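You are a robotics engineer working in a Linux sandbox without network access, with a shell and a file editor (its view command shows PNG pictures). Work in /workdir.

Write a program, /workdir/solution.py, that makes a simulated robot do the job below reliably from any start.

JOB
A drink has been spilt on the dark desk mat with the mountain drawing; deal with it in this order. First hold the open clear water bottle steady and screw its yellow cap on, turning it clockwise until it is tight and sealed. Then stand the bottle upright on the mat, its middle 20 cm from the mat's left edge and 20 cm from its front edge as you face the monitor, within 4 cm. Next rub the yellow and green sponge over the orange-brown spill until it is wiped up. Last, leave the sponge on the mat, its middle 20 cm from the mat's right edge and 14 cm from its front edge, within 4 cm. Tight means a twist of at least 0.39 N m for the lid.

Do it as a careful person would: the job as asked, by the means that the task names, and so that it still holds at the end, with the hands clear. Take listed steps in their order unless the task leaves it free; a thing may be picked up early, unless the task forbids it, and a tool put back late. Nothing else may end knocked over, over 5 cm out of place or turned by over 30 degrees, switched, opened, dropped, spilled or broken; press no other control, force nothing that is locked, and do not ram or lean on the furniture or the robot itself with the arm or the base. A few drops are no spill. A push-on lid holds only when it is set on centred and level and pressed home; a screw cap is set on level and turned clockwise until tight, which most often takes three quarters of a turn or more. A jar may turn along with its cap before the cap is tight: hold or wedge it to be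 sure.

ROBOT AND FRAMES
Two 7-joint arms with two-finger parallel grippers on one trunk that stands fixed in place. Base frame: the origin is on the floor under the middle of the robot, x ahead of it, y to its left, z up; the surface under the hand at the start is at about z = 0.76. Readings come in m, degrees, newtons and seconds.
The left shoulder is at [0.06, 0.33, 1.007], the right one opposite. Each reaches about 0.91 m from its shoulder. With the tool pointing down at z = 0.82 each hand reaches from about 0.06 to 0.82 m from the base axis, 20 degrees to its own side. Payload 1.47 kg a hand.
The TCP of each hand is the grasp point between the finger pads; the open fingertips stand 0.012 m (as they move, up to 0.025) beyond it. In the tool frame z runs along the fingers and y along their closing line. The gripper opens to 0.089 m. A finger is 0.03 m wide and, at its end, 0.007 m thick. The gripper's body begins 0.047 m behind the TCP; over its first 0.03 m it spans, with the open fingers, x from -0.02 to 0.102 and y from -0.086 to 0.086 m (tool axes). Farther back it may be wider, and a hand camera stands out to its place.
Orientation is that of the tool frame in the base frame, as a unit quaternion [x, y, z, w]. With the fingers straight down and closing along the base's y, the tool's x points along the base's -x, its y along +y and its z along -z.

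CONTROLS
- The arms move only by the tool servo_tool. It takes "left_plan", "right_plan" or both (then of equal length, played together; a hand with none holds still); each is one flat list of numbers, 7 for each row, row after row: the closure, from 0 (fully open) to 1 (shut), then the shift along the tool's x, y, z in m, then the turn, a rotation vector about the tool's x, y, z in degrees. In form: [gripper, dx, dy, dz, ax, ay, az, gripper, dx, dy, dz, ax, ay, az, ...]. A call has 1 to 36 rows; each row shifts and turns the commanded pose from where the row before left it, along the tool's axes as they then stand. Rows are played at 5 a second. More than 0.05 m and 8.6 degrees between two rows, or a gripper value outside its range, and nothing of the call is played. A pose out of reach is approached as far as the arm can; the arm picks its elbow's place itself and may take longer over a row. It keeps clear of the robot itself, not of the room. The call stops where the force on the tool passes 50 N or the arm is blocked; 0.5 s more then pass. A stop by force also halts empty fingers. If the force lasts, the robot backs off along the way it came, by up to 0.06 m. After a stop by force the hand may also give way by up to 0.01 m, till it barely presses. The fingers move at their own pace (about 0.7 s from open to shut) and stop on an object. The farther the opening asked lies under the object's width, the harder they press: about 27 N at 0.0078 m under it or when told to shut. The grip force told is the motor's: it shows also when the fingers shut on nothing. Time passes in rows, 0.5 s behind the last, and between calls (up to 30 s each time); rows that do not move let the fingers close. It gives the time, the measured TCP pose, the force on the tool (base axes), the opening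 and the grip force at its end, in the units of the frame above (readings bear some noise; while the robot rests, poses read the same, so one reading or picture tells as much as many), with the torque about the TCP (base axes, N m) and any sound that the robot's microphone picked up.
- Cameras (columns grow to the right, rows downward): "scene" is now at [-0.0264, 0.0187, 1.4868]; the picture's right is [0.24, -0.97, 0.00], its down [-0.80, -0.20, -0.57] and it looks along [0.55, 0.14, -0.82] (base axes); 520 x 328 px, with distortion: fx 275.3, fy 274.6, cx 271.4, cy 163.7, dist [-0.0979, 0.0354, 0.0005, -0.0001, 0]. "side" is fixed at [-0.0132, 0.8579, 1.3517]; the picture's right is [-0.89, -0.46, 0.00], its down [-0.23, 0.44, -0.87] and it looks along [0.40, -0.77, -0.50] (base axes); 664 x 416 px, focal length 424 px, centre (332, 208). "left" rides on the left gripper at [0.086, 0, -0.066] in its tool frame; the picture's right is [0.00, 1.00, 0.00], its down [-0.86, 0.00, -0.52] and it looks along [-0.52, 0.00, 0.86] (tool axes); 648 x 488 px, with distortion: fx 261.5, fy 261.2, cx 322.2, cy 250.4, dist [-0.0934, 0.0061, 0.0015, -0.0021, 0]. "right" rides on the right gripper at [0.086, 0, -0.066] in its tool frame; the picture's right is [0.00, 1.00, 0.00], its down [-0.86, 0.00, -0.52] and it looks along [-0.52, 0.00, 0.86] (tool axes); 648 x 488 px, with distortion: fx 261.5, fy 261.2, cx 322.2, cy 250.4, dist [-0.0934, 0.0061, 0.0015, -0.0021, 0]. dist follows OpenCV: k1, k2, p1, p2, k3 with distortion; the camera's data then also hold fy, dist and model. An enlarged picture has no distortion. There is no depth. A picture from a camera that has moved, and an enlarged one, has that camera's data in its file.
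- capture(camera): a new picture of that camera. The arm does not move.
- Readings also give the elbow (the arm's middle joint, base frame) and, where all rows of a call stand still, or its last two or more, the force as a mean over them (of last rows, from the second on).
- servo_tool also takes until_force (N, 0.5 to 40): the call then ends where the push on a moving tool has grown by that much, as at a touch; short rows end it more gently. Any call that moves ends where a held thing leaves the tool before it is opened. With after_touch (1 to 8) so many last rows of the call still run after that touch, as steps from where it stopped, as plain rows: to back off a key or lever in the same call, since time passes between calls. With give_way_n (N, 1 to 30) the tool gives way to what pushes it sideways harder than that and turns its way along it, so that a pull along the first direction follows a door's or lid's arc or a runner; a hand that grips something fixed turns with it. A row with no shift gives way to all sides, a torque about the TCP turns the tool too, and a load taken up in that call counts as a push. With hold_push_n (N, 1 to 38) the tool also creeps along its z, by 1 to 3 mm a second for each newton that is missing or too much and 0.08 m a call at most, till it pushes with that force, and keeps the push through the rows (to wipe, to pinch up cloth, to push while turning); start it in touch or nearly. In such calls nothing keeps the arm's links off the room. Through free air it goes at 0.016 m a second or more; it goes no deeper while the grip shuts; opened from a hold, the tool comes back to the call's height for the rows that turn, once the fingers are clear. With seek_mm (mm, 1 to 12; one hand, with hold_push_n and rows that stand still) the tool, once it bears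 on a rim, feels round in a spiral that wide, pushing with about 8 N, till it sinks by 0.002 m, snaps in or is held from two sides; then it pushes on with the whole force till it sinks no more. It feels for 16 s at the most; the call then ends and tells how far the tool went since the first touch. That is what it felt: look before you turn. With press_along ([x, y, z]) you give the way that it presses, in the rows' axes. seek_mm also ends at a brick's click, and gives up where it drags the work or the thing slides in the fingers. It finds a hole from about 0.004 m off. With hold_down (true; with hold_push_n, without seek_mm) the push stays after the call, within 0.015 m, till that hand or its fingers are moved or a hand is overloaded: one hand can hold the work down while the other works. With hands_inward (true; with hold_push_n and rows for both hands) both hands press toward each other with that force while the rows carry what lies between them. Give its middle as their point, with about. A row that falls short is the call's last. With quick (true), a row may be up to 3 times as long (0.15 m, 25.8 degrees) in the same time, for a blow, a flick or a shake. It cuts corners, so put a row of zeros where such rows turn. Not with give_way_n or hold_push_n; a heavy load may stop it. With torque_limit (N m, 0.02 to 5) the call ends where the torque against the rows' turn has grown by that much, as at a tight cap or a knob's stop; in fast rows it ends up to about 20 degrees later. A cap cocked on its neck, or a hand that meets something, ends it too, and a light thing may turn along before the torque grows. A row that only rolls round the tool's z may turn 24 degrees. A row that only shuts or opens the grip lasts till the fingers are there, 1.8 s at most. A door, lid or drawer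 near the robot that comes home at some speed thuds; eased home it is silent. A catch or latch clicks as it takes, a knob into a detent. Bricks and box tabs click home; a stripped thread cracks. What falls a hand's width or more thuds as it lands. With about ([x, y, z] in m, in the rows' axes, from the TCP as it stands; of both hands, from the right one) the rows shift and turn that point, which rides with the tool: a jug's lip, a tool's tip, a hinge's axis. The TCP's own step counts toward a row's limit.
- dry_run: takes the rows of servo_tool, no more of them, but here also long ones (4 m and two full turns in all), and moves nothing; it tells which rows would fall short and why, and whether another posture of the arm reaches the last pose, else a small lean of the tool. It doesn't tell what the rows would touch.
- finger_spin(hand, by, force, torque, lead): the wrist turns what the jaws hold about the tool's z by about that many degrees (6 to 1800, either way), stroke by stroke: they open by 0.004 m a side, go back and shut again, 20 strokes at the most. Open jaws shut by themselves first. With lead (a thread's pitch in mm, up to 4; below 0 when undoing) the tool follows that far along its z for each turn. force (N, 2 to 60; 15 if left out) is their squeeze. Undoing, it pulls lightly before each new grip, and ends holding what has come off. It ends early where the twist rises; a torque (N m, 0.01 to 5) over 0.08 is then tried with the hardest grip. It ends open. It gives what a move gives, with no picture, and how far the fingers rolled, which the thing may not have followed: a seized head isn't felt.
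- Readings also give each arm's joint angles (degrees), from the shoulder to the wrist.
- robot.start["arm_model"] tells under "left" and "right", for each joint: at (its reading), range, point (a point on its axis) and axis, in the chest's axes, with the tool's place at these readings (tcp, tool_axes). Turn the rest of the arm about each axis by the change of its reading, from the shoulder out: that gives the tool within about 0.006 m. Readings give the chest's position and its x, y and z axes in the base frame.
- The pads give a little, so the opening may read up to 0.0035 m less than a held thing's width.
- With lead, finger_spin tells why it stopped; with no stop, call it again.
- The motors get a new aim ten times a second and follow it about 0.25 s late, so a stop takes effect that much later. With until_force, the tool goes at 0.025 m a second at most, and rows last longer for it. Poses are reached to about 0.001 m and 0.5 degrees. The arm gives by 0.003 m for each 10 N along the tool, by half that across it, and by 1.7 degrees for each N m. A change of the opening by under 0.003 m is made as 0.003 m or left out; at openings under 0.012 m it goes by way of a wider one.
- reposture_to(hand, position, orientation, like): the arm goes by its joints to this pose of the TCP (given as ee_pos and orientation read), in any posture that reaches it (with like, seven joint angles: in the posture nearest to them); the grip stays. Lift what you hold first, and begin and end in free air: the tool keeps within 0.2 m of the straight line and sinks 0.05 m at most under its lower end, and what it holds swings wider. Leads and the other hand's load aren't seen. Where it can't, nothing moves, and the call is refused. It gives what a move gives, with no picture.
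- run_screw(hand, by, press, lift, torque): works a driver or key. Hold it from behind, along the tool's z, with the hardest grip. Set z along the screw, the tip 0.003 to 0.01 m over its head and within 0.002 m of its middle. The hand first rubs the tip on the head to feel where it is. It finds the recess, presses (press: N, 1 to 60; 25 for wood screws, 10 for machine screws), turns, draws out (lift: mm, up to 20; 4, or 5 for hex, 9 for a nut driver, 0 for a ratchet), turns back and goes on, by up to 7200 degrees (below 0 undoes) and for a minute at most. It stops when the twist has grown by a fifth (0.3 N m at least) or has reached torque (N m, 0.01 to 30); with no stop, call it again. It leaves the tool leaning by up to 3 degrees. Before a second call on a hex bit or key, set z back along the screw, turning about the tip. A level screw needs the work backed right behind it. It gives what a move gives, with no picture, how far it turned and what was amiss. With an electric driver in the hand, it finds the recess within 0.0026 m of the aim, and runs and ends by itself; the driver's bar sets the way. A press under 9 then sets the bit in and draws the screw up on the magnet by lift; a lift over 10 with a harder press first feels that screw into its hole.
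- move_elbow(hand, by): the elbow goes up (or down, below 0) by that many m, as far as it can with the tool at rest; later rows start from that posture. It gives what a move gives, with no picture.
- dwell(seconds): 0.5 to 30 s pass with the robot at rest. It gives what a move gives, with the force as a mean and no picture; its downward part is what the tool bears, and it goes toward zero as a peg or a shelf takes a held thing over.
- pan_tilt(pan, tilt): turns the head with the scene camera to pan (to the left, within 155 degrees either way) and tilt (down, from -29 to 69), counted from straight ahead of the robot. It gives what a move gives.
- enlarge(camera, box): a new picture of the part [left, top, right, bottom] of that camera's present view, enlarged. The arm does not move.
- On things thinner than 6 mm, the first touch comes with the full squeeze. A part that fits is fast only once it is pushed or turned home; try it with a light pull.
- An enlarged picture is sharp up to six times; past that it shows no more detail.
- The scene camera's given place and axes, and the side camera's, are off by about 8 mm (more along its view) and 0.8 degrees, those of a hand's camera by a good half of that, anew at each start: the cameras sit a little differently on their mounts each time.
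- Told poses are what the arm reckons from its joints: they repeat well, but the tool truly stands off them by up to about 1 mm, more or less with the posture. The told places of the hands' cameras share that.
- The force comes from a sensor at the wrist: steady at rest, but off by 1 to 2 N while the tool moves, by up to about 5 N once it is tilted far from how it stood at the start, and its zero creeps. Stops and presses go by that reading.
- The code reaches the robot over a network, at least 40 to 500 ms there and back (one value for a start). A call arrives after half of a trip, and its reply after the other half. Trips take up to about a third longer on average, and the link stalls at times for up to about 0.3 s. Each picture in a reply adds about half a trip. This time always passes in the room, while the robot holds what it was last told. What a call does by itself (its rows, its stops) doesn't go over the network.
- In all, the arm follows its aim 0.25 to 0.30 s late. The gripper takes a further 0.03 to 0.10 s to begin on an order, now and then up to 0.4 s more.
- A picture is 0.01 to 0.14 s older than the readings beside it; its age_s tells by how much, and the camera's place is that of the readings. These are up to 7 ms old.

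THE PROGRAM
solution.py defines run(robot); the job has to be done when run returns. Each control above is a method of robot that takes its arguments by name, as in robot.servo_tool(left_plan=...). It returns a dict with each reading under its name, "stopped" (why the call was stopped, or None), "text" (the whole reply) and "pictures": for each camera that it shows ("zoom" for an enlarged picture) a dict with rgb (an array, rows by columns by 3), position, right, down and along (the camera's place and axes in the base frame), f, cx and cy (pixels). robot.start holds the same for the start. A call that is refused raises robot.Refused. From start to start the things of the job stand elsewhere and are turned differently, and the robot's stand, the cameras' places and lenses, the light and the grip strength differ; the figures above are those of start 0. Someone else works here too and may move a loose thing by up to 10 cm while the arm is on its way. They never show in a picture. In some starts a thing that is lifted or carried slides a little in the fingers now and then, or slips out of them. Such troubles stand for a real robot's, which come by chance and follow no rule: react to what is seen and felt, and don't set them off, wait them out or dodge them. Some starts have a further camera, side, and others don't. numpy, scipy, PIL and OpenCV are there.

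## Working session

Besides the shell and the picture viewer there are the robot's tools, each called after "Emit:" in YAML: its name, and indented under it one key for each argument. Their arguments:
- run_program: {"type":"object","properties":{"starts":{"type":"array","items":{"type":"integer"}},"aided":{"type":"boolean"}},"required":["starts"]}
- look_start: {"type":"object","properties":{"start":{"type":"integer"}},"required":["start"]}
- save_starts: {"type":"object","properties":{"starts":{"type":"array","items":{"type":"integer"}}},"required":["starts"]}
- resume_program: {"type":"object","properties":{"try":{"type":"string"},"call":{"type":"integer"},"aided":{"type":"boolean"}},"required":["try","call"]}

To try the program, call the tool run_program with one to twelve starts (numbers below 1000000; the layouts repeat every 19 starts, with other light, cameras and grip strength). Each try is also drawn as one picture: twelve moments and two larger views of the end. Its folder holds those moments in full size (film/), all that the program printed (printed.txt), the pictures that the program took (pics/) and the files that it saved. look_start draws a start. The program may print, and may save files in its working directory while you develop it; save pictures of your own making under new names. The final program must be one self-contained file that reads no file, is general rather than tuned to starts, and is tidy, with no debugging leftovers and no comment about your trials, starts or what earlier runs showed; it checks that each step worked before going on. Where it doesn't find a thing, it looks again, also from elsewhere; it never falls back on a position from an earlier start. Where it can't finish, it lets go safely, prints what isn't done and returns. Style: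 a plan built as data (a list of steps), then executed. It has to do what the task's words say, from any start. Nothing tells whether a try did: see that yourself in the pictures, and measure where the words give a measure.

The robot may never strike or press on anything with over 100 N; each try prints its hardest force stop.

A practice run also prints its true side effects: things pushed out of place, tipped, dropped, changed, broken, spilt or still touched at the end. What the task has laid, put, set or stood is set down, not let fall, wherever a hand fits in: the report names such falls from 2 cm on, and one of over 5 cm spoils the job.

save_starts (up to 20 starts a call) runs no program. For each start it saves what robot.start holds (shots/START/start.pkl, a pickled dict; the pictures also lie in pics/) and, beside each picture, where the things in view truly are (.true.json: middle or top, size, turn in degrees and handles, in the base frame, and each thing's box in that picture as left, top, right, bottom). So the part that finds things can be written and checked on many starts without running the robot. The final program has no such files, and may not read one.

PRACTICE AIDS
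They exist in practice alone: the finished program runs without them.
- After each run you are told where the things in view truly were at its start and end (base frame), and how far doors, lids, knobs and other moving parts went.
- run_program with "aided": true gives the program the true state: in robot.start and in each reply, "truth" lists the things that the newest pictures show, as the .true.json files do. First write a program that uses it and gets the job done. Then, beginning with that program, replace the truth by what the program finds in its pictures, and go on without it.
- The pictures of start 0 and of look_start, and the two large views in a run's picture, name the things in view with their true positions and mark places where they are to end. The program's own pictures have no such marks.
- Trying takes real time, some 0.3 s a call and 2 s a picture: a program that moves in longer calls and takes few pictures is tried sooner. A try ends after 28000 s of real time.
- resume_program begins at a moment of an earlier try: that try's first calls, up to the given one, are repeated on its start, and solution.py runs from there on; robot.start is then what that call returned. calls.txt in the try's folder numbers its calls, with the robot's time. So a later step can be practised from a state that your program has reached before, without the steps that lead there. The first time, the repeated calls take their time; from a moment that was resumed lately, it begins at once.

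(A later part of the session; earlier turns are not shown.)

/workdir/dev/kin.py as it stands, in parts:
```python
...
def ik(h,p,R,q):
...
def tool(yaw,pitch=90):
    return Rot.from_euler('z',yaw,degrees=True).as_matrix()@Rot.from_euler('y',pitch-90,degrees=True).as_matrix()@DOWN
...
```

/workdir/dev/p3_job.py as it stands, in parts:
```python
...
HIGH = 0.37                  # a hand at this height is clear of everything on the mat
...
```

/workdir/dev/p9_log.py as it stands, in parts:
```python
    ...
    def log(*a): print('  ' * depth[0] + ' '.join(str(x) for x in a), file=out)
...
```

Emit:
run_program:
  starts: [8,0,15,5,9,3,11,16,17]
  aided: true

```text
start 8: the program ran to its end; ended at 256 s after 165 calls; force stops 0; side effects: sponge was laid on the spill, not wiped over it; picture: runs/015_start8/film.png
truly, at the start (base frame, m): water bottle middle [0.556, 0.071, 0.87], turned -112.0 degrees; desk mat top [0.42, 0.01, 0.763], turned -90.0 degrees; sponge middle [0.37, -0.248, 0.779]; headphone level knob middle [0.634, -0.216, 0.942], turned to 0.0 degrees (shut 0.0, open 270.0); computer power button middle [0.639, -0.335, 0.979], slid to -0.0 (shut 0.0, open 0.002); lid middle [0.4, 0.15, 0.77], turned -90.0 degrees; monitor screen middle [0.739, 0.08, 1.184], turned to -0.0 degrees (shut 0.0, open 14.0); amplifier volume knob middle [0.641, 0.282, 0.902], turned to 0.0 degrees (shut 0.0, open 270.0); amplifier valve middle [0.72, 0.246, 0.966], turned -90.0 degrees; headphone amplifier middle [0.72, -0.187, 0.94], turned -90.0 degrees; desk mat middle [0.46, -0.005, 0.762], turned -90.0 degrees; watch puck middle [0.595, -0.276, 0.793], turned to 0.0 degrees (shut 0.0, open 88.0); audio converter middle [0.721, -0.183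, 0.897], turned -90.0 degrees; portable drive middle [0.732, 0.178, 0.895], turned -90.0 degrees
truly, at the end (base frame, m): water bottle middle [0.556, 0.071, 0.87], turned -112.0 degrees; desk mat top [0.42, 0.01, 0.763], turned -90.0 degrees; sponge middle [0.37, -0.248, 0.779]; monitor screen middle [0.739, 0.08, 1.184], turned to -0.0 degrees (shut 0.0, open 14.0); amplifier valve middle [0.72, 0.246, 0.966], turned -90.0 degrees; monitor turntable middle [0.797, 0.072, 1.011], turned to 0.0 degrees (shut 0.0, open 6.0); headphone amplifier power switch middle [0.635, -0.167, 0.94], turned to -0.0 degrees (shut 0.0, open 34.0); lens cover middle [0.689, 0.096, 1.4], turned to -0.0 degrees (shut 0.0, open 150.0); amplifier volume knob middle [0.641, 0.282, 0.902], turned to 0.0 degrees (shut 0.0, open 270.0); game controller middle [0.745, 0.058, 0.918], turned -84.0 degrees; headphone gain switch middle [0.635, -0.187, 0.94], turned to -0.0 degrees (shut 0.0, open 34.0); portable drive middle [0.732, 0.178, 0.895], turned -90.0 degrees; headphone level knob middle [0.634, -0.216, 0.942], turned to 0.0 degrees (shut 0.0, open 270.0); webcam middle [0.731, 0.095, 1.383], turned -91.0 degrees; monitor middle [0.758, 0.058, 0.879], turned -91.0 degrees; amplifier gain switch middle [0.643, 0.328, 0.899], turned to -0.0 degrees (shut 0.0, open 34.0)
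truly, parts that move: headphone level knob turns from 0 (shut) to 270 (open) degrees: 0 at the start, 0 to 0 on the way, 0 at the end; computer power button slides from 0 (shut) to 2 (open) mm: -0 at the start, -0 to -0 on the way, -0 at the end; monitor screen turns from 0 (shut) to 14 (open) degrees: -0 at the start, -0 to -0 on the way, -0 at the end; amplifier volume knob turns from 0 (shut) to 270 (open) degrees: 0 at the start, 0 to 0 on the way, 0 at the end; watch puck turns from 0 (shut) to 88 (open) degrees: 0 at the start, 0 to 0 on the way, 0 at the end; amplifier gain switch turns from 0 (shut) to 34 (open) degrees: -0 at the start, -0 to -0 on the way, -0 at the end; amplifier power switch turns from 0 (shut) to 34 (open) degrees: -0 at the start, -0 to -0 on the way, -0 at the end; headphone gain switch turns from 0 (shut) to 34 (open) degrees: -0 at the start, -0 to -0 on the way, -0 at the end
Could not find the mat and the things on it: the left hand did not get to [0.36  0.23  1.163].
Could not hold the bottle steady: the sightings of the neck disagree.
Could not hold the bottle steady: the sightings of the neck disagree.
Could not hold the bottle steady: the sightings of the neck disagree.
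Not done: hold the bottle steady; set the cap on the bottle; screw the cap tight; stand the bottle at its place; wipe up the spill; leave the sponge at its place; check that all has stayed in place.

start 0: the program ran to its end; ended at 273 s after 216 calls; force stops 0; side effects: sponge was laid on the spill, not wiped over it; picture: runs/015_start0/film.png
truly, at the start (base frame, m): water bottle middle [0.504, 0.156, 0.87], turned -102.0 degrees; desk mat top [0.37, 0.06, 0.763], turned -90.0 degrees; sponge middle [0.493, 0.006, 0.779]; headphone level knob middle [0.584, -0.166, 0.942], turned to 0.0 degrees (shut 0.0, open 270.0); headphone amplifier middle [0.67, -0.137, 0.94], turned -90.0 degrees; monitor screen middle [0.689, 0.13, 1.184], turned to -0.0 degrees (shut 0.0, open 14.0); audio converter middle [0.671, -0.133, 0.897], turned -90.0 degrees; desk mat middle [0.411, 0.045, 0.762], turned -90.0 degrees; remote control middle [0.628, -0.004, 0.826], turned -90.0 degrees; watch puck middle [0.545, -0.226, 0.793], turned to 0.0 degrees (shut 0.0, open 88.0); amplifier volume knob middle [0.591, 0.332, 0.902], turned to 0.0 degrees (shut 0.0, open 270.0); organiser tray middle [0.647, 0.004, 0.825], turned -90.0 degrees; amplifier valve middle [0.67, 0.296, 0.966], turned -90.0 degrees; lid middle [0.35, 0.2, 0.77], turned -90.0 degrees; game controller middle [0.695, 0.108, 0.918], turned -84.0 degrees; monitor turntable middle [0.747, 0.122, 1.011], turned to 0.0 degrees (shut 0.0, open 6.0)
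truly, at the end (base frame, m): water bottle middle [0.504, 0.156, 0.87], turned -102.0 degrees; desk mat top [0.37, 0.06, 0.763], turned -90.0 degrees; sponge middle [0.493, 0.006, 0.779]; monitor screen middle [0.689, 0.13, 1.184], turned to -0.0 degrees (shut 0.0, open 14.0); headphone level knob middle [0.584, -0.166, 0.942], turned to 0.0 degrees (shut 0.0, open 270.0); headphone gain switch middle [0.585, -0.137, 0.94], turned to -0.0 degrees (shut 0.0, open 34.0); headphone amplifier power switch middle [0.585, -0.117, 0.94], turned to -0.0 degrees (shut 0.0, open 34.0); monitor turntable middle [0.747, 0.122, 1.011], turned to 0.0 degrees (shut 0.0, open 6.0); amplifier valve middle [0.67, 0.296, 0.966], turned -90.0 degrees; grey controller pairing button middle [0.729, 0.111, 0.934], slid to -0.0 (shut 0.0, open 0.002); game controller middle [0.695, 0.108, 0.918], turned -84.0 degrees; input button middle [0.591, -0.166, 0.898], slid to -0.0 (shut 0.0, open 0.002); lens cover middle [0.639, 0.146, 1.4], turned to -0.0 degrees (shut 0.0, open 150.0); portable drive middle [0.682, 0.228, 0.895], turned -90.0 degrees; amplifier volume knob middle [0.591, 0.332, 0.902], turned to 0.0 degrees (shut 0.0, open 270.0); monitor power button middle [0.691, -0.196, 1.046], slid to -0.0 (shut 0.0, open 0.002)
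truly, parts that move: headphone level knob turns from 0 (shut) to 270 (open) degrees: 0 at the start, 0 to 0 on the way, 0 at the end; monitor screen turns from 0 (shut) to 14 (open) degrees: -0 at the start, -0 to -0 on the way, -0 at the end; watch puck turns from 0 (shut) to 88 (open) degrees: 0 at the start, 0 to 0 on the way, 0 at the end; amplifier volume knob turns from 0 (shut) to 270 (open) degrees: 0 at the start, 0 to 0 on the way, 0 at the end; monitor turntable turns from 0 (shut) to 6 (open) degrees: 0 at the start, 0 to 0 on the way, 0 at the end; computer power button slides from 0 (shut) to 2 (open) mm: -0 at the start, -0 to -0 on the way, -0 at the end; headphone gain switch turns from 0 (shut) to 34 (open) degrees: -0 at the start, -0 to -0 on the way, -0 at the end; headphone amplifier power switch turns from 0 (shut) to 34 (open) degrees: -0 at the start, -0 to -0 on the way, -0 at the end
Could not find the mat and the things on it: the left hand did not get to [0.36  0.23  1.163].
Could not hold the bottle steady: the bottle's neck cannot be measured.
Could not hold the bottle steady: the bottle's neck cannot be measured.
Could not hold the bottle steady: the bottle's neck cannot be measured.
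Not done: hold the bottle steady; set the cap on the bottle; screw the cap tight; stand the bottle at its place; wipe up the spill; leave the sponge at its place; check that all has stayed in place.

start 15: the program ran to its end; ended at 157 s after 105 calls; force stops 3, the hardest at 68 N; side effects: sponge was laid on the spill, not wiped over it; picture: runs/015_start15/film.png
truly, at the start (base frame, m): water bottle middle [0.305, 0.114, 0.87], turned -172.0 degrees; desk mat top [0.37, 0.06, 0.763], turned -90.0 degrees; sponge middle [0.477, -0.086, 0.779]; headphone level knob middle [0.584, -0.166, 0.942], turned to 0.0 degrees (shut 0.0, open 270.0); monitor screen middle [0.689, 0.13, 1.184], turned to -0.0 degrees (shut 0.0, open 14.0); amplifier volume knob middle [0.591, 0.332, 0.902], turned to 0.0 degrees (shut 0.0, open 270.0); computer power button middle [0.589, -0.285, 0.979], slid to -0.0 (shut 0.0, open 0.002); monitor power button middle [0.691, -0.196, 1.046], slid to -0.0 (shut 0.0, open 0.002); input button middle [0.591, -0.166, 0.898], slid to -0.0 (shut 0.0, open 0.002); amplifier valve middle [0.67, 0.296, 0.966], turned -90.0 degrees; headphone amplifier middle [0.67, -0.137, 0.94], turned -90.0 degrees; audio converter middle [0.671, -0.133, 0.897], turned -90.0 degrees; lid middle [0.35, 0.2, 0.77], turned -90.0 degrees; valve amplifier middle [0.677, 0.358, 0.906], turned -90.0 degrees; portable drive middle [0.682, 0.228, 0.895], turned -90.0 degrees; remote control middle [0.628, 0.244, 0.826], turned -90.0 degrees
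truly, at the end (base frame, m): water bottle middle [0.26, 0.066, 0.87], turned -157.0 degrees; desk mat top [0.37, 0.06, 0.763], turned -90.0 degrees; sponge middle [0.477, -0.086, 0.779]; headphone amplifier power switch middle [0.585, -0.117, 0.94], turned to -0.0 degrees (shut 0.0, open 34.0); headphone gain switch middle [0.585, -0.137, 0.94], turned to -0.0 degrees (shut 0.0, open 34.0); headphone level knob middle [0.584, -0.166, 0.942], turned to 0.0 degrees (shut 0.0, open 270.0); computer power button middle [0.589, -0.285, 0.979], slid to -0.0 (shut 0.0, open 0.002); input button middle [0.591, -0.166, 0.898], slid to -0.0 (shut 0.0, open 0.002); monitor power button middle [0.691, -0.196, 1.046], slid to -0.0 (shut 0.0, open 0.002); headphone amplifier middle [0.67, -0.137, 0.94], turned -90.0 degrees; audio converter middle [0.671, -0.133, 0.897], turned -90.0 degrees; mini computer middle [0.686, -0.347, 0.961], turned -91.0 degrees; watch puck middle [0.545, -0.226, 0.793], turned to 0.0 degrees (shut 0.0, open 88.0); monitor screen middle [0.689, 0.13, 1.184], turned to -0.0 degrees (shut 0.0, open 14.0); remote control middle [0.628, -0.004, 0.826], turned -90.0 degrees; desk mat middle [0.411, 0.045, 0.762], turned -90.0 degrees
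truly, parts that move: headphone level knob turns from 0 (shut) to 270 (open) degrees: 0 at the start, 0 to 0 on the way, 0 at the end; monitor screen turns from 0 (shut) to 14 (open) degrees: -0 at the start, -0 to -0 on the way, -0 at the end; amplifier volume knob turns from 0 (shut) to 270 (open) degrees: 0 at the start, 0 to 0 on the way, 0 at the end; computer power button slides from 0 (shut) to 2 (open) mm: -0 at the start, -0 to -0 on the way, -0 at the end; monitor power button slides from 0 (shut) to 2 (open) mm: -0 at the start, -0 to -0 on the way, -0 at the end; input button slides from 0 (shut) to 2 (open) mm: -0 at the start, -0 to -0 on the way, -0 at the end; monitor turntable turns from 0 (shut) to 6 (open) degrees: 0 at the start, 0 to 0 on the way, 0 at the end; watch puck turns from 0 (shut) to 88 (open) degrees: 0 at the start, 0 to 0 on the way, 0 at the end
Could not find the mat and the things on it: the left hand did not get to [0.36  0.23  1.163].
Could not hold the bottle steady: the left hand did not get to [ 0.431 -0.108  1.022].
While letting go: the left hand did not get to [ 0.372 -0.071  1.133].
Could not hold the bottle steady: the left hand did not get to [ 0.431 -0.108  1.06 ].
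While letting go: the left hand did not get to [ 0.392 -0.083  1.133].
Could not hold the bottle steady: the left hand did not get to [ 0.431 -0.108  1.092].
While letting go: the left hand did not get to [ 0.41  -0.11   1.133].
Not done: hold the bottle steady; set the cap on the bottle; screw the cap tight; stand the bottle at its place; wipe up the spill; leave the sponge at its place; check that all has stayed in place.

start 5: the program ran to its end; ended at 243 s after 165 calls; force stops 0; side effects: sponge was laid on the spill, not wiped over it; picture: runs/015_start5/film.png
truly, at the start (base frame, m): water bottle middle [0.583, 0.101, 0.87], turned 96.0 degrees; desk mat top [0.47, 0.01, 0.763], turned -90.0 degrees; sponge middle [0.363, -0.175, 0.779]; headphone level knob middle [0.684, -0.216, 0.942], turned to 0.0 degrees (shut 0.0, open 270.0); lid middle [0.45, 0.15, 0.77], turned -90.0 degrees; computer power button middle [0.689, -0.335, 0.979], slid to -0.0 (shut 0.0, open 0.002); monitor screen middle [0.789, 0.08, 1.184], turned to -0.0 degrees (shut 0.0, open 14.0); amplifier volume knob middle [0.691, 0.282, 0.902], turned to 0.0 degrees (shut 0.0, open 270.0)
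truly, at the end (base frame, m): water bottle middle [0.642, 0.163, 0.87], turned 77.0 degrees; desk mat top [0.47, 0.01, 0.763], turned -90.0 degrees; sponge middle [0.363, -0.175, 0.779]; monitor screen middle [0.789, 0.08, 1.184], turned to -0.0 degrees (shut 0.0, open 14.0); amplifier valve middle [0.77, 0.246, 0.966], turned -90.0 degrees; amplifier volume knob middle [0.691, 0.282, 0.902], turned to 0.0 degrees (shut 0.0, open 270.0); monitor turntable middle [0.847, 0.072, 1.011], turned to 0.0 degrees (shut 0.0, open 6.0); portable drive middle [0.782, 0.178, 0.895], turned -90.0 degrees; valve amplifier middle [0.777, 0.308, 0.906], turned -90.0 degrees; lens cover middle [0.739, 0.096, 1.4], turned to -0.0 degrees (shut 0.0, open 150.0); grey controller pairing button middle [0.829, 0.061, 0.934], slid to -0.0 (shut 0.0, open 0.002); game controller middle [0.795, 0.058, 0.918], turned -84.0 degrees; remote control middle [0.728, 0.194, 0.826], turned -90.0 degrees; webcam middle [0.781, 0.095, 1.383], turned -91.0 degrees; webcam lead middle [0.84, 0.038, 1.33]; headphone amplifier power switch middle [0.685, -0.167, 0.94], turned to -0.0 degrees (shut 0.0, open 34.0)
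truly, parts that move: headphone level knob turns from 0 (shut) to 270 (open) degrees: 0 at the start, 0 to 0 on the way, 0 at the end; computer power button slides from 0 (shut) to 2 (open) mm: -0 at the start, -0 to -0 on the way, -0 at the end; monitor screen turns from 0 (shut) to 14 (open) degrees: -0 at the start, -0 to -0 on the way, -0 at the end; amplifier volume knob turns from 0 (shut) to 270 (open) degrees: 0 at the start, 0 to 0 on the way, 0 at the end; monitor power button slides from 0 (shut) to 2 (open) mm: -0 at the start, -0 to -0 on the way, -0 at the end; amplifier gain switch turns from 0 (shut) to 34 (open) degrees: -0 at the start, -0 to -0 on the way, -0 at the end; amplifier power switch turns from 0 (shut) to 34 (open) degrees: -0 at the start, -0 to -0 on the way, -0 at the end; headphone gain switch turns from 0 (shut) to 34 (open) degrees: -0 at the start, -0 to -0 on the way, -0 at the end
Could not find the mat and the things on it: the left hand did not get to [0.36  0.23  1.163].
Could not hold the bottle steady: the sightings of the neck disagree.
Could not hold the bottle steady: the sightings of the neck disagree.
Could not hold the bottle steady: the sightings of the neck disagree.
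Not done: hold the bottle steady; set the cap on the bottle; screw the cap tight; stand the bottle at its place; wipe up the spill; leave the sponge at its place; check that all has stayed in place.

start 9: the program crashed; ended at 70 s after 46 calls; force stops 0; side effects: sponge was laid on the spill, not wiped over it; picture: runs/015_start9/film.png
truly, at the start (base frame, m): water bottle middle [0.554, 0.042, 0.87], turned -109.0 degrees; desk mat top [0.42, 0.01, 0.763], turned -90.0 degrees; sponge middle [0.293, -0.093, 0.779]; headphone level knob middle [0.634, -0.216, 0.942], turned to 0.0 degrees (shut 0.0, open 270.0); lid middle [0.4, 0.15, 0.77], turned -90.0 degrees; computer power button middle [0.639, -0.335, 0.979], slid to -0.0 (shut 0.0, open 0.002); amplifier volume knob middle [0.641, 0.282, 0.902], turned to 0.0 degrees (shut 0.0, open 270.0); monitor screen middle [0.739, 0.08, 1.184], turned to -0.0 degrees (shut 0.0, open 14.0); headphone amplifier middle [0.72, -0.187, 0.94], turned -90.0 degrees; desk mat middle [0.46, -0.005, 0.762], turned -90.0 degrees; amplifier valve middle [0.72, 0.246, 0.966], turned -90.0 degrees; watch puck middle [0.595, -0.276, 0.793], turned to 0.0 degrees (shut 0.0, open 88.0); audio converter middle [0.721, -0.183, 0.897], turned -90.0 degrees; remote control middle [0.678, 0.194, 0.826], turned -90.0 degrees; portable drive middle [0.732, 0.178, 0.895], turned -90.0 degrees; remote control middle [0.678, -0.054, 0.826], turned -90.0 degrees
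truly, at the end (base frame, m): water bottle middle [0.551, -0.053, 0.87], turned -117.0 degrees; desk mat top [0.42, 0.01, 0.763], turned -90.0 degrees; sponge middle [0.293, -0.093, 0.779]; remote control middle [0.678, -0.054, 0.826], turned -90.0 degrees; desk mat middle [0.461, -0.005, 0.762], turned -90.0 degrees; headphone amplifier power switch middle [0.635, -0.167, 0.94], turned to -0.0 degrees (shut 0.0, open 34.0); organiser tray middle [0.696, -0.046, 0.825], turned -90.0 degrees; headphone gain switch middle [0.635, -0.187, 0.94], turned to -0.0 degrees (shut 0.0, open 34.0); usb plug middle [0.681, -0.008, 0.763], turned -76.0 degrees; input button middle [0.641, -0.216, 0.898], slid to -0.0 (shut 0.0, open 0.002); headphone level knob middle [0.634, -0.216, 0.942], turned to 0.0 degrees (shut 0.0, open 270.0); audio converter middle [0.721, -0.183, 0.897], turned -90.0 degrees; monitor screen middle [0.739, 0.08, 1.184], turned to -0.0 degrees (shut 0.0, open 14.0); headphone amplifier middle [0.72, -0.187, 0.94], turned -90.0 degrees; monitor middle [0.758, 0.058, 0.879], turned -91.0 degrees; watch puck middle [0.595, -0.276, 0.793], turned to 0.0 degrees (shut 0.0, open 88.0)
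truly, parts that move: headphone level knob turns from 0 (shut) to 270 (open) degrees: 0 at the start, 0 to 0 on the way, 0 at the end; computer power button slides from 0 (shut) to 2 (open) mm: -0 at the start, -0 to -0 on the way, -0 at the end; amplifier volume knob turns from 0 (shut) to 270 (open) degrees: 0 at the start, 0 to 0 on the way, 0 at the end; monitor screen turns from 0 (shut) to 14 (open) degrees: -0 at the start, -0 to -0 on the way, -0 at the end; watch puck turns from 0 (shut) to 88 (open) degrees: 0 at the start, 0 to 0 on the way, 0 at the end; amplifier gain switch turns from 0 (shut) to 34 (open) degrees: -0 at the start, -0 to -0 on the way, -0 at the end; amplifier power switch turns from 0 (shut) to 34 (open) degrees: -0 at the start, -0 to -0 on the way, -0 at the end; headphone gain switch turns from 0 (shut) to 34 (open) degrees: -0 at the start, -0 to -0 on the way, -0 at the end
Traceback (most recent call last):
  File "solution.py", line 1305, in run
    for f, loc in ARRANGE[lay]: f(j, loc)
                                ~^^^^^^^^
  File "solution.py", line 1243, in put_bottle
    j.carry_bottle(j.mat.place(loc)); j.let_go_of_bottle(); j.park(j.left); j.turn_to_sponge()
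    ~~~~~~~~~~~~~~^^^^^^^^^^^^^^^^^^
  File "solution.py", line 1217, in g
    try: r = f(*a, **k)
             ~^^^^^^^^^
  File "solution.py", line 706, in carry_bottle
    self.stand_bottle_down()
    ~~~~~~~~~~~~~~~~~~~~~~^^
  File "solution.py", line 1217, in g
    try: r = f(*a, **k)
             ~^^^^^^^^^
  File "solution.py", line 718, in stand_bottle_down
    if length(self.sight_neck(WRIST_EASY) - expected) < 0.012:
              ~~~~~~~~~~~~~~~^^^^^^^^^^^^
  File "solution.py", line 1217, in g
    try: r = f(*a, **k)
             ~^^^^^^^^^
  File "solution.py", line 580, in sight_neck
    self.left.go(above(self.bottle, self.left.height), yaw)
    ~~~~~~~~~~~~^^^^^^^^^^^^^^^^^^^^^^^^^^^^^^^^^^^^^^^^^^^
  File "solution.py", line 439, in go
    raise Trouble(f"the {self.side} hand did not get to {np.round(position, 3)}")
<run_path>.Trouble: the left hand did not get to [ 0.551 -0.054  1.133]

start 3: the program ran to its end; ended at 171 s after 137 calls; force stops 0; side effects: sponge was laid on the spill, not wiped over it; picture: runs/015_start3/film.png
truly, at the start (base frame, m): water bottle middle [0.433, 0.185, 0.87], turned -99.0 degrees; desk mat top [0.37, 0.06, 0.763], turned -90.0 degrees; sponge middle [0.429, -0.23, 0.779]; headphone level knob middle [0.584, -0.166, 0.942], turned to 0.0 degrees (shut 0.0, open 270.0); monitor screen middle [0.689, 0.13, 1.184], turned to -0.0 degrees (shut 0.0, open 14.0); monitor power button middle [0.691, -0.196, 1.046], slid to -0.0 (shut 0.0, open 0.002); lid middle [0.35, 0.2, 0.77], turned -90.0 degrees; amplifier volume knob middle [0.591, 0.332, 0.902], turned to 0.0 degrees (shut 0.0, open 270.0); computer power button middle [0.589, -0.285, 0.979], slid to -0.0 (shut 0.0, open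 0.002); input button middle [0.591, -0.166, 0.898], slid to -0.0 (shut 0.0, open 0.002); amplifier valve middle [0.67, 0.296, 0.966], turned -90.0 degrees; headphone amplifier middle [0.67, -0.137, 0.94], turned -90.0 degrees; desk mat middle [0.411, 0.045, 0.762], turned -90.0 degrees; audio converter middle [0.671, -0.133, 0.897], turned -90.0 degrees; portable drive middle [0.682, 0.228, 0.895], turned -90.0 degrees; remote control middle [0.628, 0.244, 0.826], turned -90.0 degrees
truly, at the end (base frame, m): water bottle middle [0.433, 0.185, 0.87], turned -99.0 degrees; desk mat top [0.37, 0.06, 0.763], turned -90.0 degrees; sponge middle [0.46, -0.301, 0.779]; monitor screen middle [0.689, 0.13, 1.184], turned to -0.0 degrees (shut 0.0, open 14.0); headphone level knob middle [0.584, -0.166, 0.942], turned to 0.0 degrees (shut 0.0, open 270.0); headphone gain switch middle [0.585, -0.137, 0.94], turned to -0.0 degrees (shut 0.0, open 34.0); headphone amplifier power switch middle [0.585, -0.117, 0.94], turned to -0.0 degrees (shut 0.0, open 34.0); amplifier valve middle [0.67, 0.296, 0.966], turned -90.0 degrees; computer power button middle [0.589, -0.285, 0.979], slid to -0.0 (shut 0.0, open 0.002); input button middle [0.591, -0.166, 0.898], slid to -0.0 (shut 0.0, open 0.002); amplifier volume knob middle [0.591, 0.332, 0.902], turned to 0.0 degrees (shut 0.0, open 270.0); monitor turntable middle [0.747, 0.122, 1.011], turned to 0.0 degrees (shut 0.0, open 6.0); monitor power button middle [0.691, -0.196, 1.046], slid to -0.0 (shut 0.0, open 0.002); lens cover middle [0.639, 0.146, 1.4], turned to -0.0 degrees (shut 0.0, open 150.0); portable drive middle [0.682, 0.228, 0.895], turned -90.0 degrees; headphone amplifier middle [0.67, -0.137, 0.94], turned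 -90.0 degrees
truly, parts that move: headphone level knob turns from 0 (shut) to 270 (open) degrees: 0 at the start, 0 to 0 on the way, 0 at the end; monitor screen turns from 0 (shut) to 14 (open) degrees: -0 at the start, -0 to -0 on the way, -0 at the end; monitor power button slides from 0 (shut) to 2 (open) mm: -0 at the start, -0 to -0 on the way, -0 at the end; amplifier volume knob turns from 0 (shut) to 270 (open) degrees: 0 at the start, 0 to 0 on the way, 0 at the end; computer power button slides from 0 (shut) to 2 (open) mm: -0 at the start, -0 to -0 on the way, -0 at the end; input button slides from 0 (shut) to 2 (open) mm: -0 at the start, -0 to -0 on the way, -0 at the end; monitor turntable turns from 0 (shut) to 6 (open) degrees: 0 at the start, 0 to 0 on the way, 0 at the end; watch puck turns from 0 (shut) to 88 (open) degrees: 0 at the start, 0 to 0 on the way, 0 at the end
Could not find the mat and the things on it: the left hand did not get to [0.36  0.23  1.163].
Could not hold the bottle steady: the sightings of the neck disagree.
Could not hold the bottle steady: the sightings of the neck disagree.
Could not hold the bottle steady: the sightings of the neck disagree.
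Not done: hold the bottle steady; set the cap on the bottle; screw the cap tight; stand the bottle at its place; wipe up the spill; leave the sponge at its place; check that all has stayed in place.

start 11: the program ran to its end; ended at 172 s after 98 calls; force stops 0; side effects: sponge was laid on the spill, not wiped over it; picture: runs/015_start11/film.png
truly, at the start (base frame, m): water bottle middle [0.582, 0.083, 0.87], turned 102.0 degrees; desk mat top [0.47, 0.01, 0.763], turned -90.0 degrees; sponge middle [0.353, -0.23, 0.779]; lid middle [0.45, 0.15, 0.77], turned -90.0 degrees; headphone level knob middle [0.684, -0.216, 0.942], turned to 0.0 degrees (shut 0.0, open 270.0); desk mat middle [0.51, -0.005, 0.762], turned -90.0 degrees; computer power button middle [0.689, -0.335, 0.979], slid to -0.0 (shut 0.0, open 0.002); amplifier volume knob middle [0.691, 0.282, 0.902], turned to 0.0 degrees (shut 0.0, open 270.0); monitor screen middle [0.789, 0.08, 1.184], turned to -0.0 degrees (shut 0.0, open 14.0); amplifier valve middle [0.77, 0.246, 0.966], turned -90.0 degrees
truly, at the end (base frame, m): water bottle middle [0.603, 0.031, 0.87], turned 101.0 degrees; desk mat top [0.47, 0.01, 0.763], turned -90.0 degrees; sponge middle [0.353, -0.23, 0.779]; monitor screen middle [0.789, 0.08, 1.184], turned to -0.0 degrees (shut 0.0, open 14.0); monitor turntable middle [0.847, 0.072, 1.011], turned to 0.0 degrees (shut 0.0, open 6.0); headphone amplifier power switch middle [0.685, -0.167, 0.94], turned to -0.0 degrees (shut 0.0, open 34.0); game controller middle [0.795, 0.058, 0.918], turned -84.0 degrees; lens cover middle [0.739, 0.096, 1.4], turned to -0.0 degrees (shut 0.0, open 150.0); headphone gain switch middle [0.685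, -0.187, 0.94], turned to -0.0 degrees (shut 0.0, open 34.0); amplifier valve middle [0.77, 0.246, 0.966], turned -90.0 degrees; webcam lead middle [0.84, 0.038, 1.33]; monitor middle [0.808, 0.058, 0.879], turned -91.0 degrees; portable drive middle [0.782, 0.178, 0.895], turned -90.0 degrees; webcam middle [0.781, 0.095, 1.383], turned -91.0 degrees; headphone level knob middle [0.684, -0.216, 0.942], turned to 0.0 degrees (shut 0.0, open 270.0); headphone amplifier middle [0.77, -0.187, 0.94], turned -90.0 degrees
truly, parts that move: headphone level knob turns from 0 (shut) to 270 (open) degrees: 0 at the start, 0 to 0 on the way, 0 at the end; computer power button slides from 0 (shut) to 2 (open) mm: -0 at the start, -0 to -0 on the way, -0 at the end; amplifier volume knob turns from 0 (shut) to 270 (open) degrees: 0 at the start, 0 to 0 on the way, 0 at the end; monitor screen turns from 0 (shut) to 14 (open) degrees: -0 at the start, -0 to -0 on the way, -0 at the end; amplifier gain switch turns from 0 (shut) to 34 (open) degrees: -0 at the start, -0 to -0 on the way, -0 at the end; amplifier power switch turns from 0 (shut) to 34 (open) degrees: -0 at the start, -0 to -0 on the way, -0 at the end; input button slides from 0 (shut) to 2 (open) mm: -0 at the start, -0 to -0 on the way, -0 at the end; watch puck turns from 0 (shut) to 88 (open) degrees: 0 at the start, 0 to 0 on the way, 0 at the end
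Could not set the cap on the bottle: the left hand did not get to [0.603 0.031 1.134].
Could not set the cap on the bottle: the left hand did not get to [0.603 0.031 1.133].
Could not set the cap on the bottle: the left hand did not get to [0.603 0.031 1.132].
Not done: set the cap on the bottle; screw the cap tight; stand the bottle at its place; wipe up the spill; leave the sponge at its place; check that all has stayed in place.

start 16: the program ran to its end; ended at 792 s after 454 calls; force stops 0; side effects: none; picture: runs/015_start16/film.png
truly, at the start (base frame, m): water bottle middle [0.499, 0.054, 0.87], turned -71.0 degrees; desk mat top [0.37, 0.01, 0.763], turned -90.0 degrees; sponge middle [0.378, -0.181, 0.779]; amplifier volume knob middle [0.591, 0.282, 0.902], turned to 0.0 degrees (shut 0.0, open 270.0); lid middle [0.35, 0.15, 0.77], turned -90.0 degrees; headphone level knob middle [0.584, -0.216, 0.942], turned to 0.0 degrees (shut 0.0, open 270.0); monitor screen middle [0.689, 0.08, 1.184], turned to -0.0 degrees (shut 0.0, open 14.0); amplifier valve middle [0.67, 0.246, 0.966], turned -90.0 degrees; computer power button middle [0.589, -0.335, 0.979], slid to -0.0 (shut 0.0, open 0.002); input button middle [0.591, -0.216, 0.898], slid to -0.0 (shut 0.0, open 0.002); portable drive middle [0.682, 0.178, 0.895], turned -90.0 degrees; desk mat middle [0.41, -0.005, 0.762], turned -90.0 degrees; remote control middle [0.628, 0.194, 0.826], turned -90.0 degrees; valve amplifier middle [0.677, 0.308, 0.906], turned -90.0 degrees; headphone amplifier middle [0.67, -0.187, 0.94], turned -90.0 degrees; organiser tray middle [0.647, 0.194, 0.825], turned -90.0 degrees
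truly, at the end (base frame, m): water bottle middle [0.41, 0.246, 0.87], turned -53.0 degrees; desk mat top [0.37, 0.01, 0.763], turned -90.0 degrees; sponge middle [0.415, -0.297, 0.779]; computer power button middle [0.589, -0.335, 0.979], slid to -0.0 (shut 0.0, open 0.002); lid middle [0.41, 0.246, 0.973], turned 26.0 degrees; headphone level knob middle [0.584, -0.216, 0.942], turned to 0.0 degrees (shut 0.0, open 270.0); headphone gain switch middle [0.585, -0.187, 0.94], turned to -0.0 degrees (shut 0.0, open 34.0); headphone amplifier power switch middle [0.585, -0.167, 0.94], turned to -0.0 degrees (shut 0.0, open 34.0); input button middle [0.591, -0.216, 0.898], slid to -0.0 (shut 0.0, open 0.002); watch puck middle [0.545, -0.276, 0.793], turned to 0.0 degrees (shut 0.0, open 88.0); wireless charger middle [0.569, -0.312, 0.77], turned -89.0 degrees; headphone amplifier middle [0.67, -0.187, 0.94], turned -90.0 degrees; mini computer middle [0.686, -0.397, 0.961], turned -91.0 degrees; audio converter middle [0.671, -0.183, 0.897], turned -90.0 degrees; drive dock middle [0.686, -0.398, 0.894], turned -91.0 degrees; previous track key middle [0.628, -0.425, 0.785], slid to -0.0 (shut 0.0, open 0.003)
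truly, parts that move: amplifier volume knob turns from 0 (shut) to 270 (open) degrees: 0 at the start, 0 to 0 on the way, 0 at the end; headphone level knob turns from 0 (shut) to 270 (open) degrees: 0 at the start, 0 to 0 on the way, 0 at the end; monitor screen turns from 0 (shut) to 14 (open) degrees: -0 at the start, -0 to -0 on the way, -0 at the end; computer power button slides from 0 (shut) to 2 (open) mm: -0 at the start, -0 to -0 on the way, -0 at the end; input button slides from 0 (shut) to 2 (open) mm: -0 at the start, -0 to -0 on the way, -0 at the end; monitor turntable turns from 0 (shut) to 6 (open) degrees: 0 at the start, 0 to 0 on the way, 0 at the end; watch puck turns from 0 (shut) to 88 (open) degrees: 0 at the start, 0 to 0 on the way, 0 at the end; amplifier gain switch turns from 0 (shut) to 34 (open) degrees: -0 at the start, -0 to -0 on the way, -0 at the end
Could not check that all has stayed in place: the right hand gets no hold of the sponge.
Could not check that all has stayed in place: the right hand gets no hold of the sponge.
Could not check that all has stayed in place: the right hand gets no hold of the sponge.
Not done: check that all has stayed in place.

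start 17: the program ran to its end; ended at 237 s after 139 calls; force stops 0; side effects: sponge was laid on the spill, not wiped over it; picture: runs/015_start17/film.png
truly, at the start (base frame, m): water bottle middle [0.465, 0.046, 0.87], turned 87.0 degrees; desk mat top [0.37, 0.01, 0.763], turned -90.0 degrees; sponge middle [0.294, -0.25, 0.779]; headphone level knob middle [0.584, -0.216, 0.942], turned to 0.0 degrees (shut 0.0, open 270.0); computer power button middle [0.589, -0.335, 0.979], slid to -0.0 (shut 0.0, open 0.002); amplifier volume knob middle [0.591, 0.282, 0.902], turned to 0.0 degrees (shut 0.0, open 270.0); monitor screen middle [0.689, 0.08, 1.184], turned to -0.0 degrees (shut 0.0, open 14.0); lid middle [0.35, 0.15, 0.77], turned -90.0 degrees; input button middle [0.591, -0.216, 0.898], slid to -0.0 (shut 0.0, open 0.002); amplifier valve middle [0.67, 0.246, 0.966], turned -90.0 degrees; monitor power button middle [0.691, -0.246, 1.046], slid to -0.0 (shut 0.0, open 0.002); headphone amplifier middle [0.67, -0.187, 0.94], turned -90.0 degrees; desk mat middle [0.41, -0.005, 0.762], turned -90.0 degrees; portable drive middle [0.682, 0.178, 0.895], turned -90.0 degrees; remote control middle [0.628, 0.194, 0.826], turned -90.0 degrees; audio converter middle [0.671, -0.183, 0.897], turned -90.0 degrees
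truly, at the end (base frame, m): water bottle middle [0.464, 0.045, 0.87], turned 84.0 degrees; desk mat top [0.37, 0.01, 0.763], turned -90.0 degrees; sponge middle [0.294, -0.25, 0.779]; lid middle [0.464, 0.045, 0.974], turned 91.0 degrees; monitor screen middle [0.689, 0.08, 1.184], turned to -0.0 degrees (shut 0.0, open 14.0); headphone amplifier power switch middle [0.585, -0.167, 0.94], turned to -0.0 degrees (shut 0.0, open 34.0); headphone gain switch middle [0.585, -0.187, 0.94], turned to -0.0 degrees (shut 0.0, open 34.0); headphone level knob middle [0.584, -0.216, 0.942], turned to 0.0 degrees (shut 0.0, open 270.0); input button middle [0.591, -0.216, 0.898], slid to -0.0 (shut 0.0, open 0.002); monitor turntable middle [0.747, 0.072, 1.011], turned to 0.0 degrees (shut 0.0, open 6.0); computer power button middle [0.589, -0.335, 0.979], slid to -0.0 (shut 0.0, open 0.002); monitor power button middle [0.691, -0.246, 1.046], slid to -0.0 (shut 0.0, open 0.002); lens cover middle [0.639, 0.096, 1.4], turned to -0.0 degrees (shut 0.0, open 150.0); headphone amplifier middle [0.67, -0.187, 0.94], turned -90.0 degrees; game controller middle [0.695, 0.058, 0.918], turned -84.0 degrees; grey controller pairing button middle [0.729, 0.061, 0.934], slid to -0.0 (shut 0.0, open 0.002)
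truly, parts that move: headphone level knob turns from 0 (shut) to 270 (open) degrees: 0 at the start, 0 to 0 on the way, 0 at the end; computer power button slides from 0 (shut) to 2 (open) mm: -0 at the start, -0 to -0 on the way, -0 at the end; amplifier volume knob turns from 0 (shut) to 270 (open) degrees: 0 at the start, 0 to 0 on the way, 0 at the end; monitor screen turns from 0 (shut) to 14 (open) degrees: -0 at the start, -0 to -0 on the way, -0 at the end; input button slides from 0 (shut) to 2 (open) mm: -0 at the start, -0 to -0 on the way, -0 at the end; monitor power button slides from 0 (shut) to 2 (open) mm: -0 at the start, -0 to -0 on the way, -0 at the end; watch puck turns from 0 (shut) to 88 (open) degrees: 0 at the start, 0 to 0 on the way, 0 at the end; amplifier gain switch turns from 0 (shut) to 34 (open) degrees: -0 at the start, -0 to -0 on the way, -0 at the end
Could not screw the cap tight: injected.
Could not screw the cap tight: the cap does not run down its thread and get tight.
Could not screw the cap tight: the cap does not run down its thread and get tight.
Not done: screw the cap tight; stand the bottle at its place; wipe up the spill; leave the sponge at its place; check that all has stayed in place.
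```

```bash
cd /workdir; cat > dev/lg.sh <<'E'
#!/bin/bash
# lg.sh RUN PATTERN before after [nth]
f=/workdir/runs/$1/log.txt; n=$(grep -n "$2" $f | sed -n "${5:-1}p" | cut -d: -f1); a=$((n-$3)); [ $a -lt 1 ] && a=1
sed -n "$a,$((n+$4))p" $f | sed 's/  */ /g; s/servo //; s/middle=array//; s/\(\.[0-9]\{4\}\)[0-9]*/\1/g' | grep -v "captu" | cut -c1-${W:-260}
E
chmod +x dev/lg.sh; dev/lg.sh 015_start8 ARRANGED 4 6; echo; dev/lg.sh 015_start9 TROUBLE 10 0; echo;  dev/lg.sh 015_start11 TROUBLE 22 3; dev/lg.sh 015_start11 "TROUBLE" 12 0 6
```

```text
 #63 R t=117.8 p=[0.3702,-0.1799,1.1332] F=[0.1,-0.6,-0.1] Tz=-0.01 w=0.0885/0.0 q=[28,-24,-1,113,-1,91,-153]
 #64 R t=119.1 p=[0.3597,-0.2304,1.1623] F=[0.2,-0.5,0.0] Tz=-0.01 w=0.0885/0.1 q=[27,-28,-6,111,-2,97,-159]
 #65 repos R t=120.6 p=[0.3598,-0.23,1.1624] F=[-0.4,-0.7,0.1] Tz=0.0 w=0.0885/0.0 q=[21,-28,-2,111,-1,97,-134]
#66 R t=121.9 p=[0.3597,-0.2301,1.1625] F=[-0.3,-0.6,0.1] Tz=-0.01 w=0.0885/0.1 q=[21,-28,-2,111,-1,97,-134]
ARRANGED
> survey
 > park
 #67 L t=124.1 p=[0.3264,0.2978,1.182] F=[0.2,-0.2,0.2] Tz=0.0 w=0.0885/0.1 q=[18,-35,-6,112,-4,103,-141]
 TROUBLE the left hand did not get to [0.36 0.23 1.163]
 TROUBLE the left hand did not get to [0.36 0.23 1.163]
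> let_go

 = see_sponge None
 #40 R t=55.6 p=[0.5518,0.0391,0.8832] F=[0.8,0.0,-3.0] Tz=0.09 w=0.0603/24.6 q=[-10,27,44,119,127,23,20] <wat ([0.554,0.043,0.879],1,-109.0)>
 #41 {'until_force': 2.0} R t=58.0 p=[0.5506,0.0072,0.8844] F=[0.7,0.2,-2.7] Tz=0.07 w=0.0603/24.6 q=[-13,23,44,124,128,25,20] <wat ([0.553,0.011,0.88],1,-112.0)>
 #42 {'until_force': 2.0} R t=60.3 p=[0.5498,-0.0236,0.8841] F=[0.4,0.2,-2.8] Tz=0.03 w=0.0603/24.6 q=[-16,19,43,128,128,28,20] <wat ([0.552,-0.02,0.879],1,-114.0)>
 #43 {'until_force': 2.0} R t=62.6 p=[0.5488,-0.0561,0.8839] F=[0.4,0.2,-2.9] Tz=0.03 w=0.0603/24.4 q=[-21,16,44,132,128,30,22] <wat ([0.551,-0.053,0.879],1,-117.0)>
 > stand_bottle_down
 #44 {'until_force': 2.5} R t=65.2 p=[0.5484,-0.0562,0.8747] F=[0.4,0.0,-2.2] Tz=0.04 w=0.0603/24.5 q=[-20,18,43,132,130,31,19] !! stopped in row 9 (right hand): TOUCH <wat ([0.551,-0.053,0.87],0,-117.0)>
 #45 R t=68.1 p=[0.5488,-0.0567,0.8748] F=[0.4,0.0,1.1] Tz=0.04 w=0.0889/0.0 q=[-20,18,43,132,130,31,19]
 > sight_neck
 #46 L t=69.8 p=[0.5497,-0.0299,1.1324] F=[0.1,0.3,0.8] Tz=0.0 w=0.0499/0.0 q=[32,45,18,23,-14,113,-131] !! left hand out of reach, approached as far as the arm can: row 4 (row 4: the arm is stretched; short by 0.025 m and 2.0 degrees)
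 TROUBLE the left hand did not get to [ 0.551 -0.054 1.133]

 = see_rim [0.5807 0.0876]
 = sight_neck [0.5833 0.0838]
 #79 R t=138.7 p=[0.582,0.0814,0.8746] F=[-0.6,-0.1,0.8] Tz=-0.08 w=0.0888/0.0 q=[-3,37,42,107,122,17,21]
 > close_on_bottle
 #80 R t=141.2 p=[0.5817,0.0815,0.8746] F=[-1.6,-0.5,3.0] Tz=-0.09 w=0.0612/8.8 q=[-3,36,42,107,122,17,21]
 #81 R t=143.2 p=[0.5815,0.0814,0.8746] F=[-1.5,-0.9,3.2] Tz=-0.06 w=0.0596/23.7 q=[-3,36,42,107,123,17,21]
 > hold_bottle
 > watch_from
 #82 L t=145.0 p=[0.5815,0.0846,1.1324] F=[-0.4,0.0,-0.4] Tz=0.01 w=0.05/0.1 q=[22,25,4,56,-2,98,-134]
 #83 L t=146.2 p=[0.5837,0.0838,1.1336] F=[-0.3,0.1,-0.1] Tz=0.0 w=0.05/0.0 q=[22,27,4,53,-2,100,-134]
 = see_sponge None
 = see_sponge None
 #86 R t=148.5 p=[0.582,0.0811,0.8837] F=[-0.4,0.0,-3.9] Tz=-0.07 w=0.0596/23.0 q=[-3,36,43,107,121,17,23] <wat ([0.584,0.083,0.879],0,105.0)>
 #87 {'until_force': 2.0} R t=150.7 p=[0.5918,0.0548,0.8839] F=[-0.8,-0.2,-3.5] Tz=-0.1 w=0.0596/23.7 q=[-6,34,42,109,123,19,22] <wat ([0.594,0.057,0.879],0,103.0)>
 #88 {'until_force': 2.0} R t=152.9 p=[0.6006,0.0285,0.8832] F=[-0.7,0.0,-3.7] Tz=-0.1 w=0.0596/23.5 q=[-8,32,41,111,124,20,22] <wat ([0.602,0.03,0.878],0,100.0)>
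 > stand_bottle_down
 #89 {'until_force': 2.5} R t=155.1 p=[0.6012,0.0287,0.8746] F=[-0.9,0.1,-3.2] Tz=-0.12 w=0.0596/23.5 q=[-7,33,40,111,125,20,21] !! stopped in row 8 (right hand): TOUCH <wat ([0.603,0.031,0.87],0,100.0)>
 #90 R t=157.7 p=[0.6012,0.0287,0.8748] F=[-0.7,0.0,0.5] Tz=-0.11 w=0.0888/0.0 q=[-7,33,40,111,125,20,20] <wat ([0.603,0.031,0.87],0,101.0)>
 > sight_neck
 #91 L t=158.9 p=[0.5969,0.046,1.1335] F=[0.0,0.0,-0.1] Tz=0.01 w=0.05/0.1 q=[27,46,4,21,-3,113,-134] !! left hand out of reach, approached as far as the arm can: row 2 (row 2: the arm is stretched; short by 0.017 m and 1.0 degrees)
 TROUBLE the left hand did not get to [0.603 0.031 1.134]
 TROUBLE the left hand did not get to [0.603 0.031 1.134]
 TROUBLE the left hand did not get to [0.603 0.031 1.134]
 TROUBLE the left hand did not get to [0.603 0.031 1.134]
 #92 R t=161.3 p=[0.6011,0.0286,0.8748] F=[-0.7,0.2,0.5] Tz=-0.11 w=0.0888/0.0 q=[-7,33,40,111,125,20,20]
 > back_off
 #93 R t=163.6 p=[0.5453,-0.0631,0.8786] F=[-0.7,-0.2,0.6] Tz=-0.09 w=0.0888/0.0 q=[-21,16,42,133,120,34,26]
 #94 R t=166.6 p=[0.4013,-0.1286,1.1143] F=[-0.8,-0.1,0.7] Tz=-0.11 w=0.0888/0.1 q=[-20,-51,20,152,84,69,85]
 > let_go_of_sponge
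> set_cap_on
 > make_room
 > hold_bottle
 #95 L t=168.0 p=[0.5967,0.0467,1.1331] F=[-0.4,0.0,0.1] Tz=0.01 w=0.05/0.0 q=[27,45,4,22,-3,113,-134]
 > calibrate_on_neck
 > sight_neck
 #96 L t=169.5 p=[0.5973,0.0433,1.1322] F=[-0.3,0.1,-0.1] Tz=0.0 w=0.05/0.1 q=[28,45,0,22,0,112,-112] !! left hand out of reach, approached as far as the arm can: row 4 (row 4: the arm is stretched; short by 0.002 m and 7.0 degrees)
 TROUBLE the left hand did not get to [0.603 0.031 1.133]
```

```bash
cd /workdir
W=170 dev/lg.sh 015_start16 "> leave_sponge" 0 48 2; cd dev; python3 - <<'E'
from kin import *
for h in (0.03,0.16,0.235,0.26,0.3,0.37,0.4):
    q=np.array([0,10,0,90,0,80,-135.]); out=[]
    for r in np.arange(0.5,0.8,0.005):
        q,e=ik('left',np.array([0.06+r,0.33,0.763+h]),tool(45),q)
        if q[3]<35 or e>1e-3: break
    print(h,round(r,3),q.round())
E
```

```text
 > leave_sponge
 > take_sponge
 > search
 = see_sponge Box(([ 0.4089, -0.2873]), yaw=144.6052, long=0.0943, short=0.0659)
 = search Box(([ 0.4089, -0.2873]), yaw=144.6052, long=0.0943, short=0.0659)
 #200 R t=372.4 p=[0.3697,-0.18,1.1029] F=[0.1,0.1,-0.2] Tz=0.0 w=0.0796/0.1 q=[26,-25,0,119,0,86,-117]
 > shelf_gap
 = shelf_gap 0.1096
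 #201 R t=374.4 p=[0.4085,-0.2875,1.0125] F=[0.4,-0.1,-0.7] Tz=0.0 w=0.0796/0.1 q=[21,-25,-12,133,-5,71,-133]
 > pinch_sponge
 #202 {'until_force': 3} R t=379.0 p=[0.4088,-0.2871,0.9232] F=[0.0,-0.1,-0.2] Tz=0.01 w=0.0796/0.1 q=[21,-21,-14,145,-6,56,-133]
 = see_sponge Box(([ 0.4099, -0.2888]), yaw=144.1623, long=0.0957, short=0.0638)
 #204 {'until_force': 3} R t=383.2 p=[0.4091,-0.2899,0.8543] F=[0.0,0.3,-0.1] Tz=0.0 w=0.0796/0.0 q=[21,-12,-15,150,-4,42,-134]
 = see_sponge Box(([ 0.4107, -0.2893]), yaw=143.9726, long=0.0966, short=0.0648)
 #206 {'until_force': 3} R t=385.5 p=[0.4105,-0.2889,0.8299] F=[0.1,-0.1,-0.2] Tz=0.01 w=0.0796/0.1 q=[22,-9,-15,152,-4,37,-135]
 = see_sponge Box(([ 0.4089, -0.2882]), yaw=143.1301, long=0.0918, short=0.0660)
 #208 {'until_force': 3} R t=388.4 p=[0.4091,-0.288,0.7922] F=[0.3,-0.2,-0.2] Tz=0.0 w=0.0796/0.0 q=[22,-2,-15,153,-2,29,-135]
 = see_sponge None
 #210 R t=391.4 p=[0.4095,-0.2888,1.0129] F=[0.0,-0.2,-0.4] Tz=0.0 w=0.0796/0.0 q=[21,-25,-12,133,-5,72,-131]
 > search
 = see_sponge Box(([ 0.4089, -0.2883]), yaw=144.4623, long=0.0950, short=0.0634)
 = search Box(([ 0.4089, -0.2883]), yaw=144.4623, long=0.0950, short=0.0634)
 #212 R t=393.1 p=[0.4095,-0.2889,1.0128] F=[0.4,-0.2,-0.5] Tz=0.0 w=0.0796/0.1 q=[21,-25,-12,133,-5,72,-131]
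 > shelf_gap
 = shelf_gap 0.1096
 #213 R t=394.3 p=[0.4095,-0.2879,1.0128] F=[0.1,-0.5,-0.3] Tz=0.0 w=0.0796/0.0 q=[21,-25,-12,133,-6,72,-132]
 > pinch_sponge
 #214 {'until_force': 3} R t=398.9 p=[0.4092,-0.2881,0.9234] F=[0.3,-0.1,-0.3] Tz=0.0 w=0.0796/0.2 q=[21,-21,-14,144,-6,56,-133]
 = see_sponge Box(([ 0.4103, -0.2892]), yaw=144.4623, long=0.0962, short=0.0639)
 #216 {'until_force': 3} R t=403.0 p=[0.4099,-0.2884,0.8546] F=[0.2,-0.2,-0.4] Tz=0.0 w=0.0796/0.1 q=[22,-12,-15,150,-4,42,-134]
 = see_sponge Box(([ 0.4111, -0.2895]), yaw=143.6156, long=0.0967, short=0.0655)
 #218 {'until_force': 3} R t=405.3 p=[0.411,-0.2896,0.8296] F=[0.2,-0.1,-0.6] Tz=0.01 w=0.0796/0.0 q=[22,-8,-16,151,-4,37,-135]
 = see_sponge Box(([ 0.4075, -0.2865]), yaw=143.9726, long=0.0870, short=0.0653)
 #220 {'until_force': 3} R t=408.2 p=[0.408,-0.2865,0.792] F=[0.2,0.1,-0.3] Tz=0.01 w=0.0796/0.1 q=[22,-2,-16,154,-1,28,-136]
 = see_sponge None
 #222 R t=411.2 p=[0.4086,-0.2862,1.0131] F=[0.1,0.0,-0.4] Tz=0.0 w=0.0796/0.0 q=[22,-26,-12,133,-6,71,-132]
 > search
 = see_sponge Box(([ 0.4088, -0.2891]), yaw=144.4623, long=0.0955, short=0.0631)
0.03 0.725 [  -0.   77.    0.   23.   -0.   80. -135.]
0.16 0.705 [  -0.   65.    0.   23.   -0.   92. -135.]
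0.235 0.68 [  -0.   58.    0.   23.   -0.   99. -135.]
0.26 0.67 [  -0.   56.    0.   23.   -0.  101. -135.]
0.3 0.65 [  -0.   52.    0.   23.   -0.  105. -135.]
0.37 0.605 [  -0.   40.   -0.   31.    0.  109. -135.]
0.4 0.585 [  -0.   41.    0.   23.   -0.  116. -135.]
```

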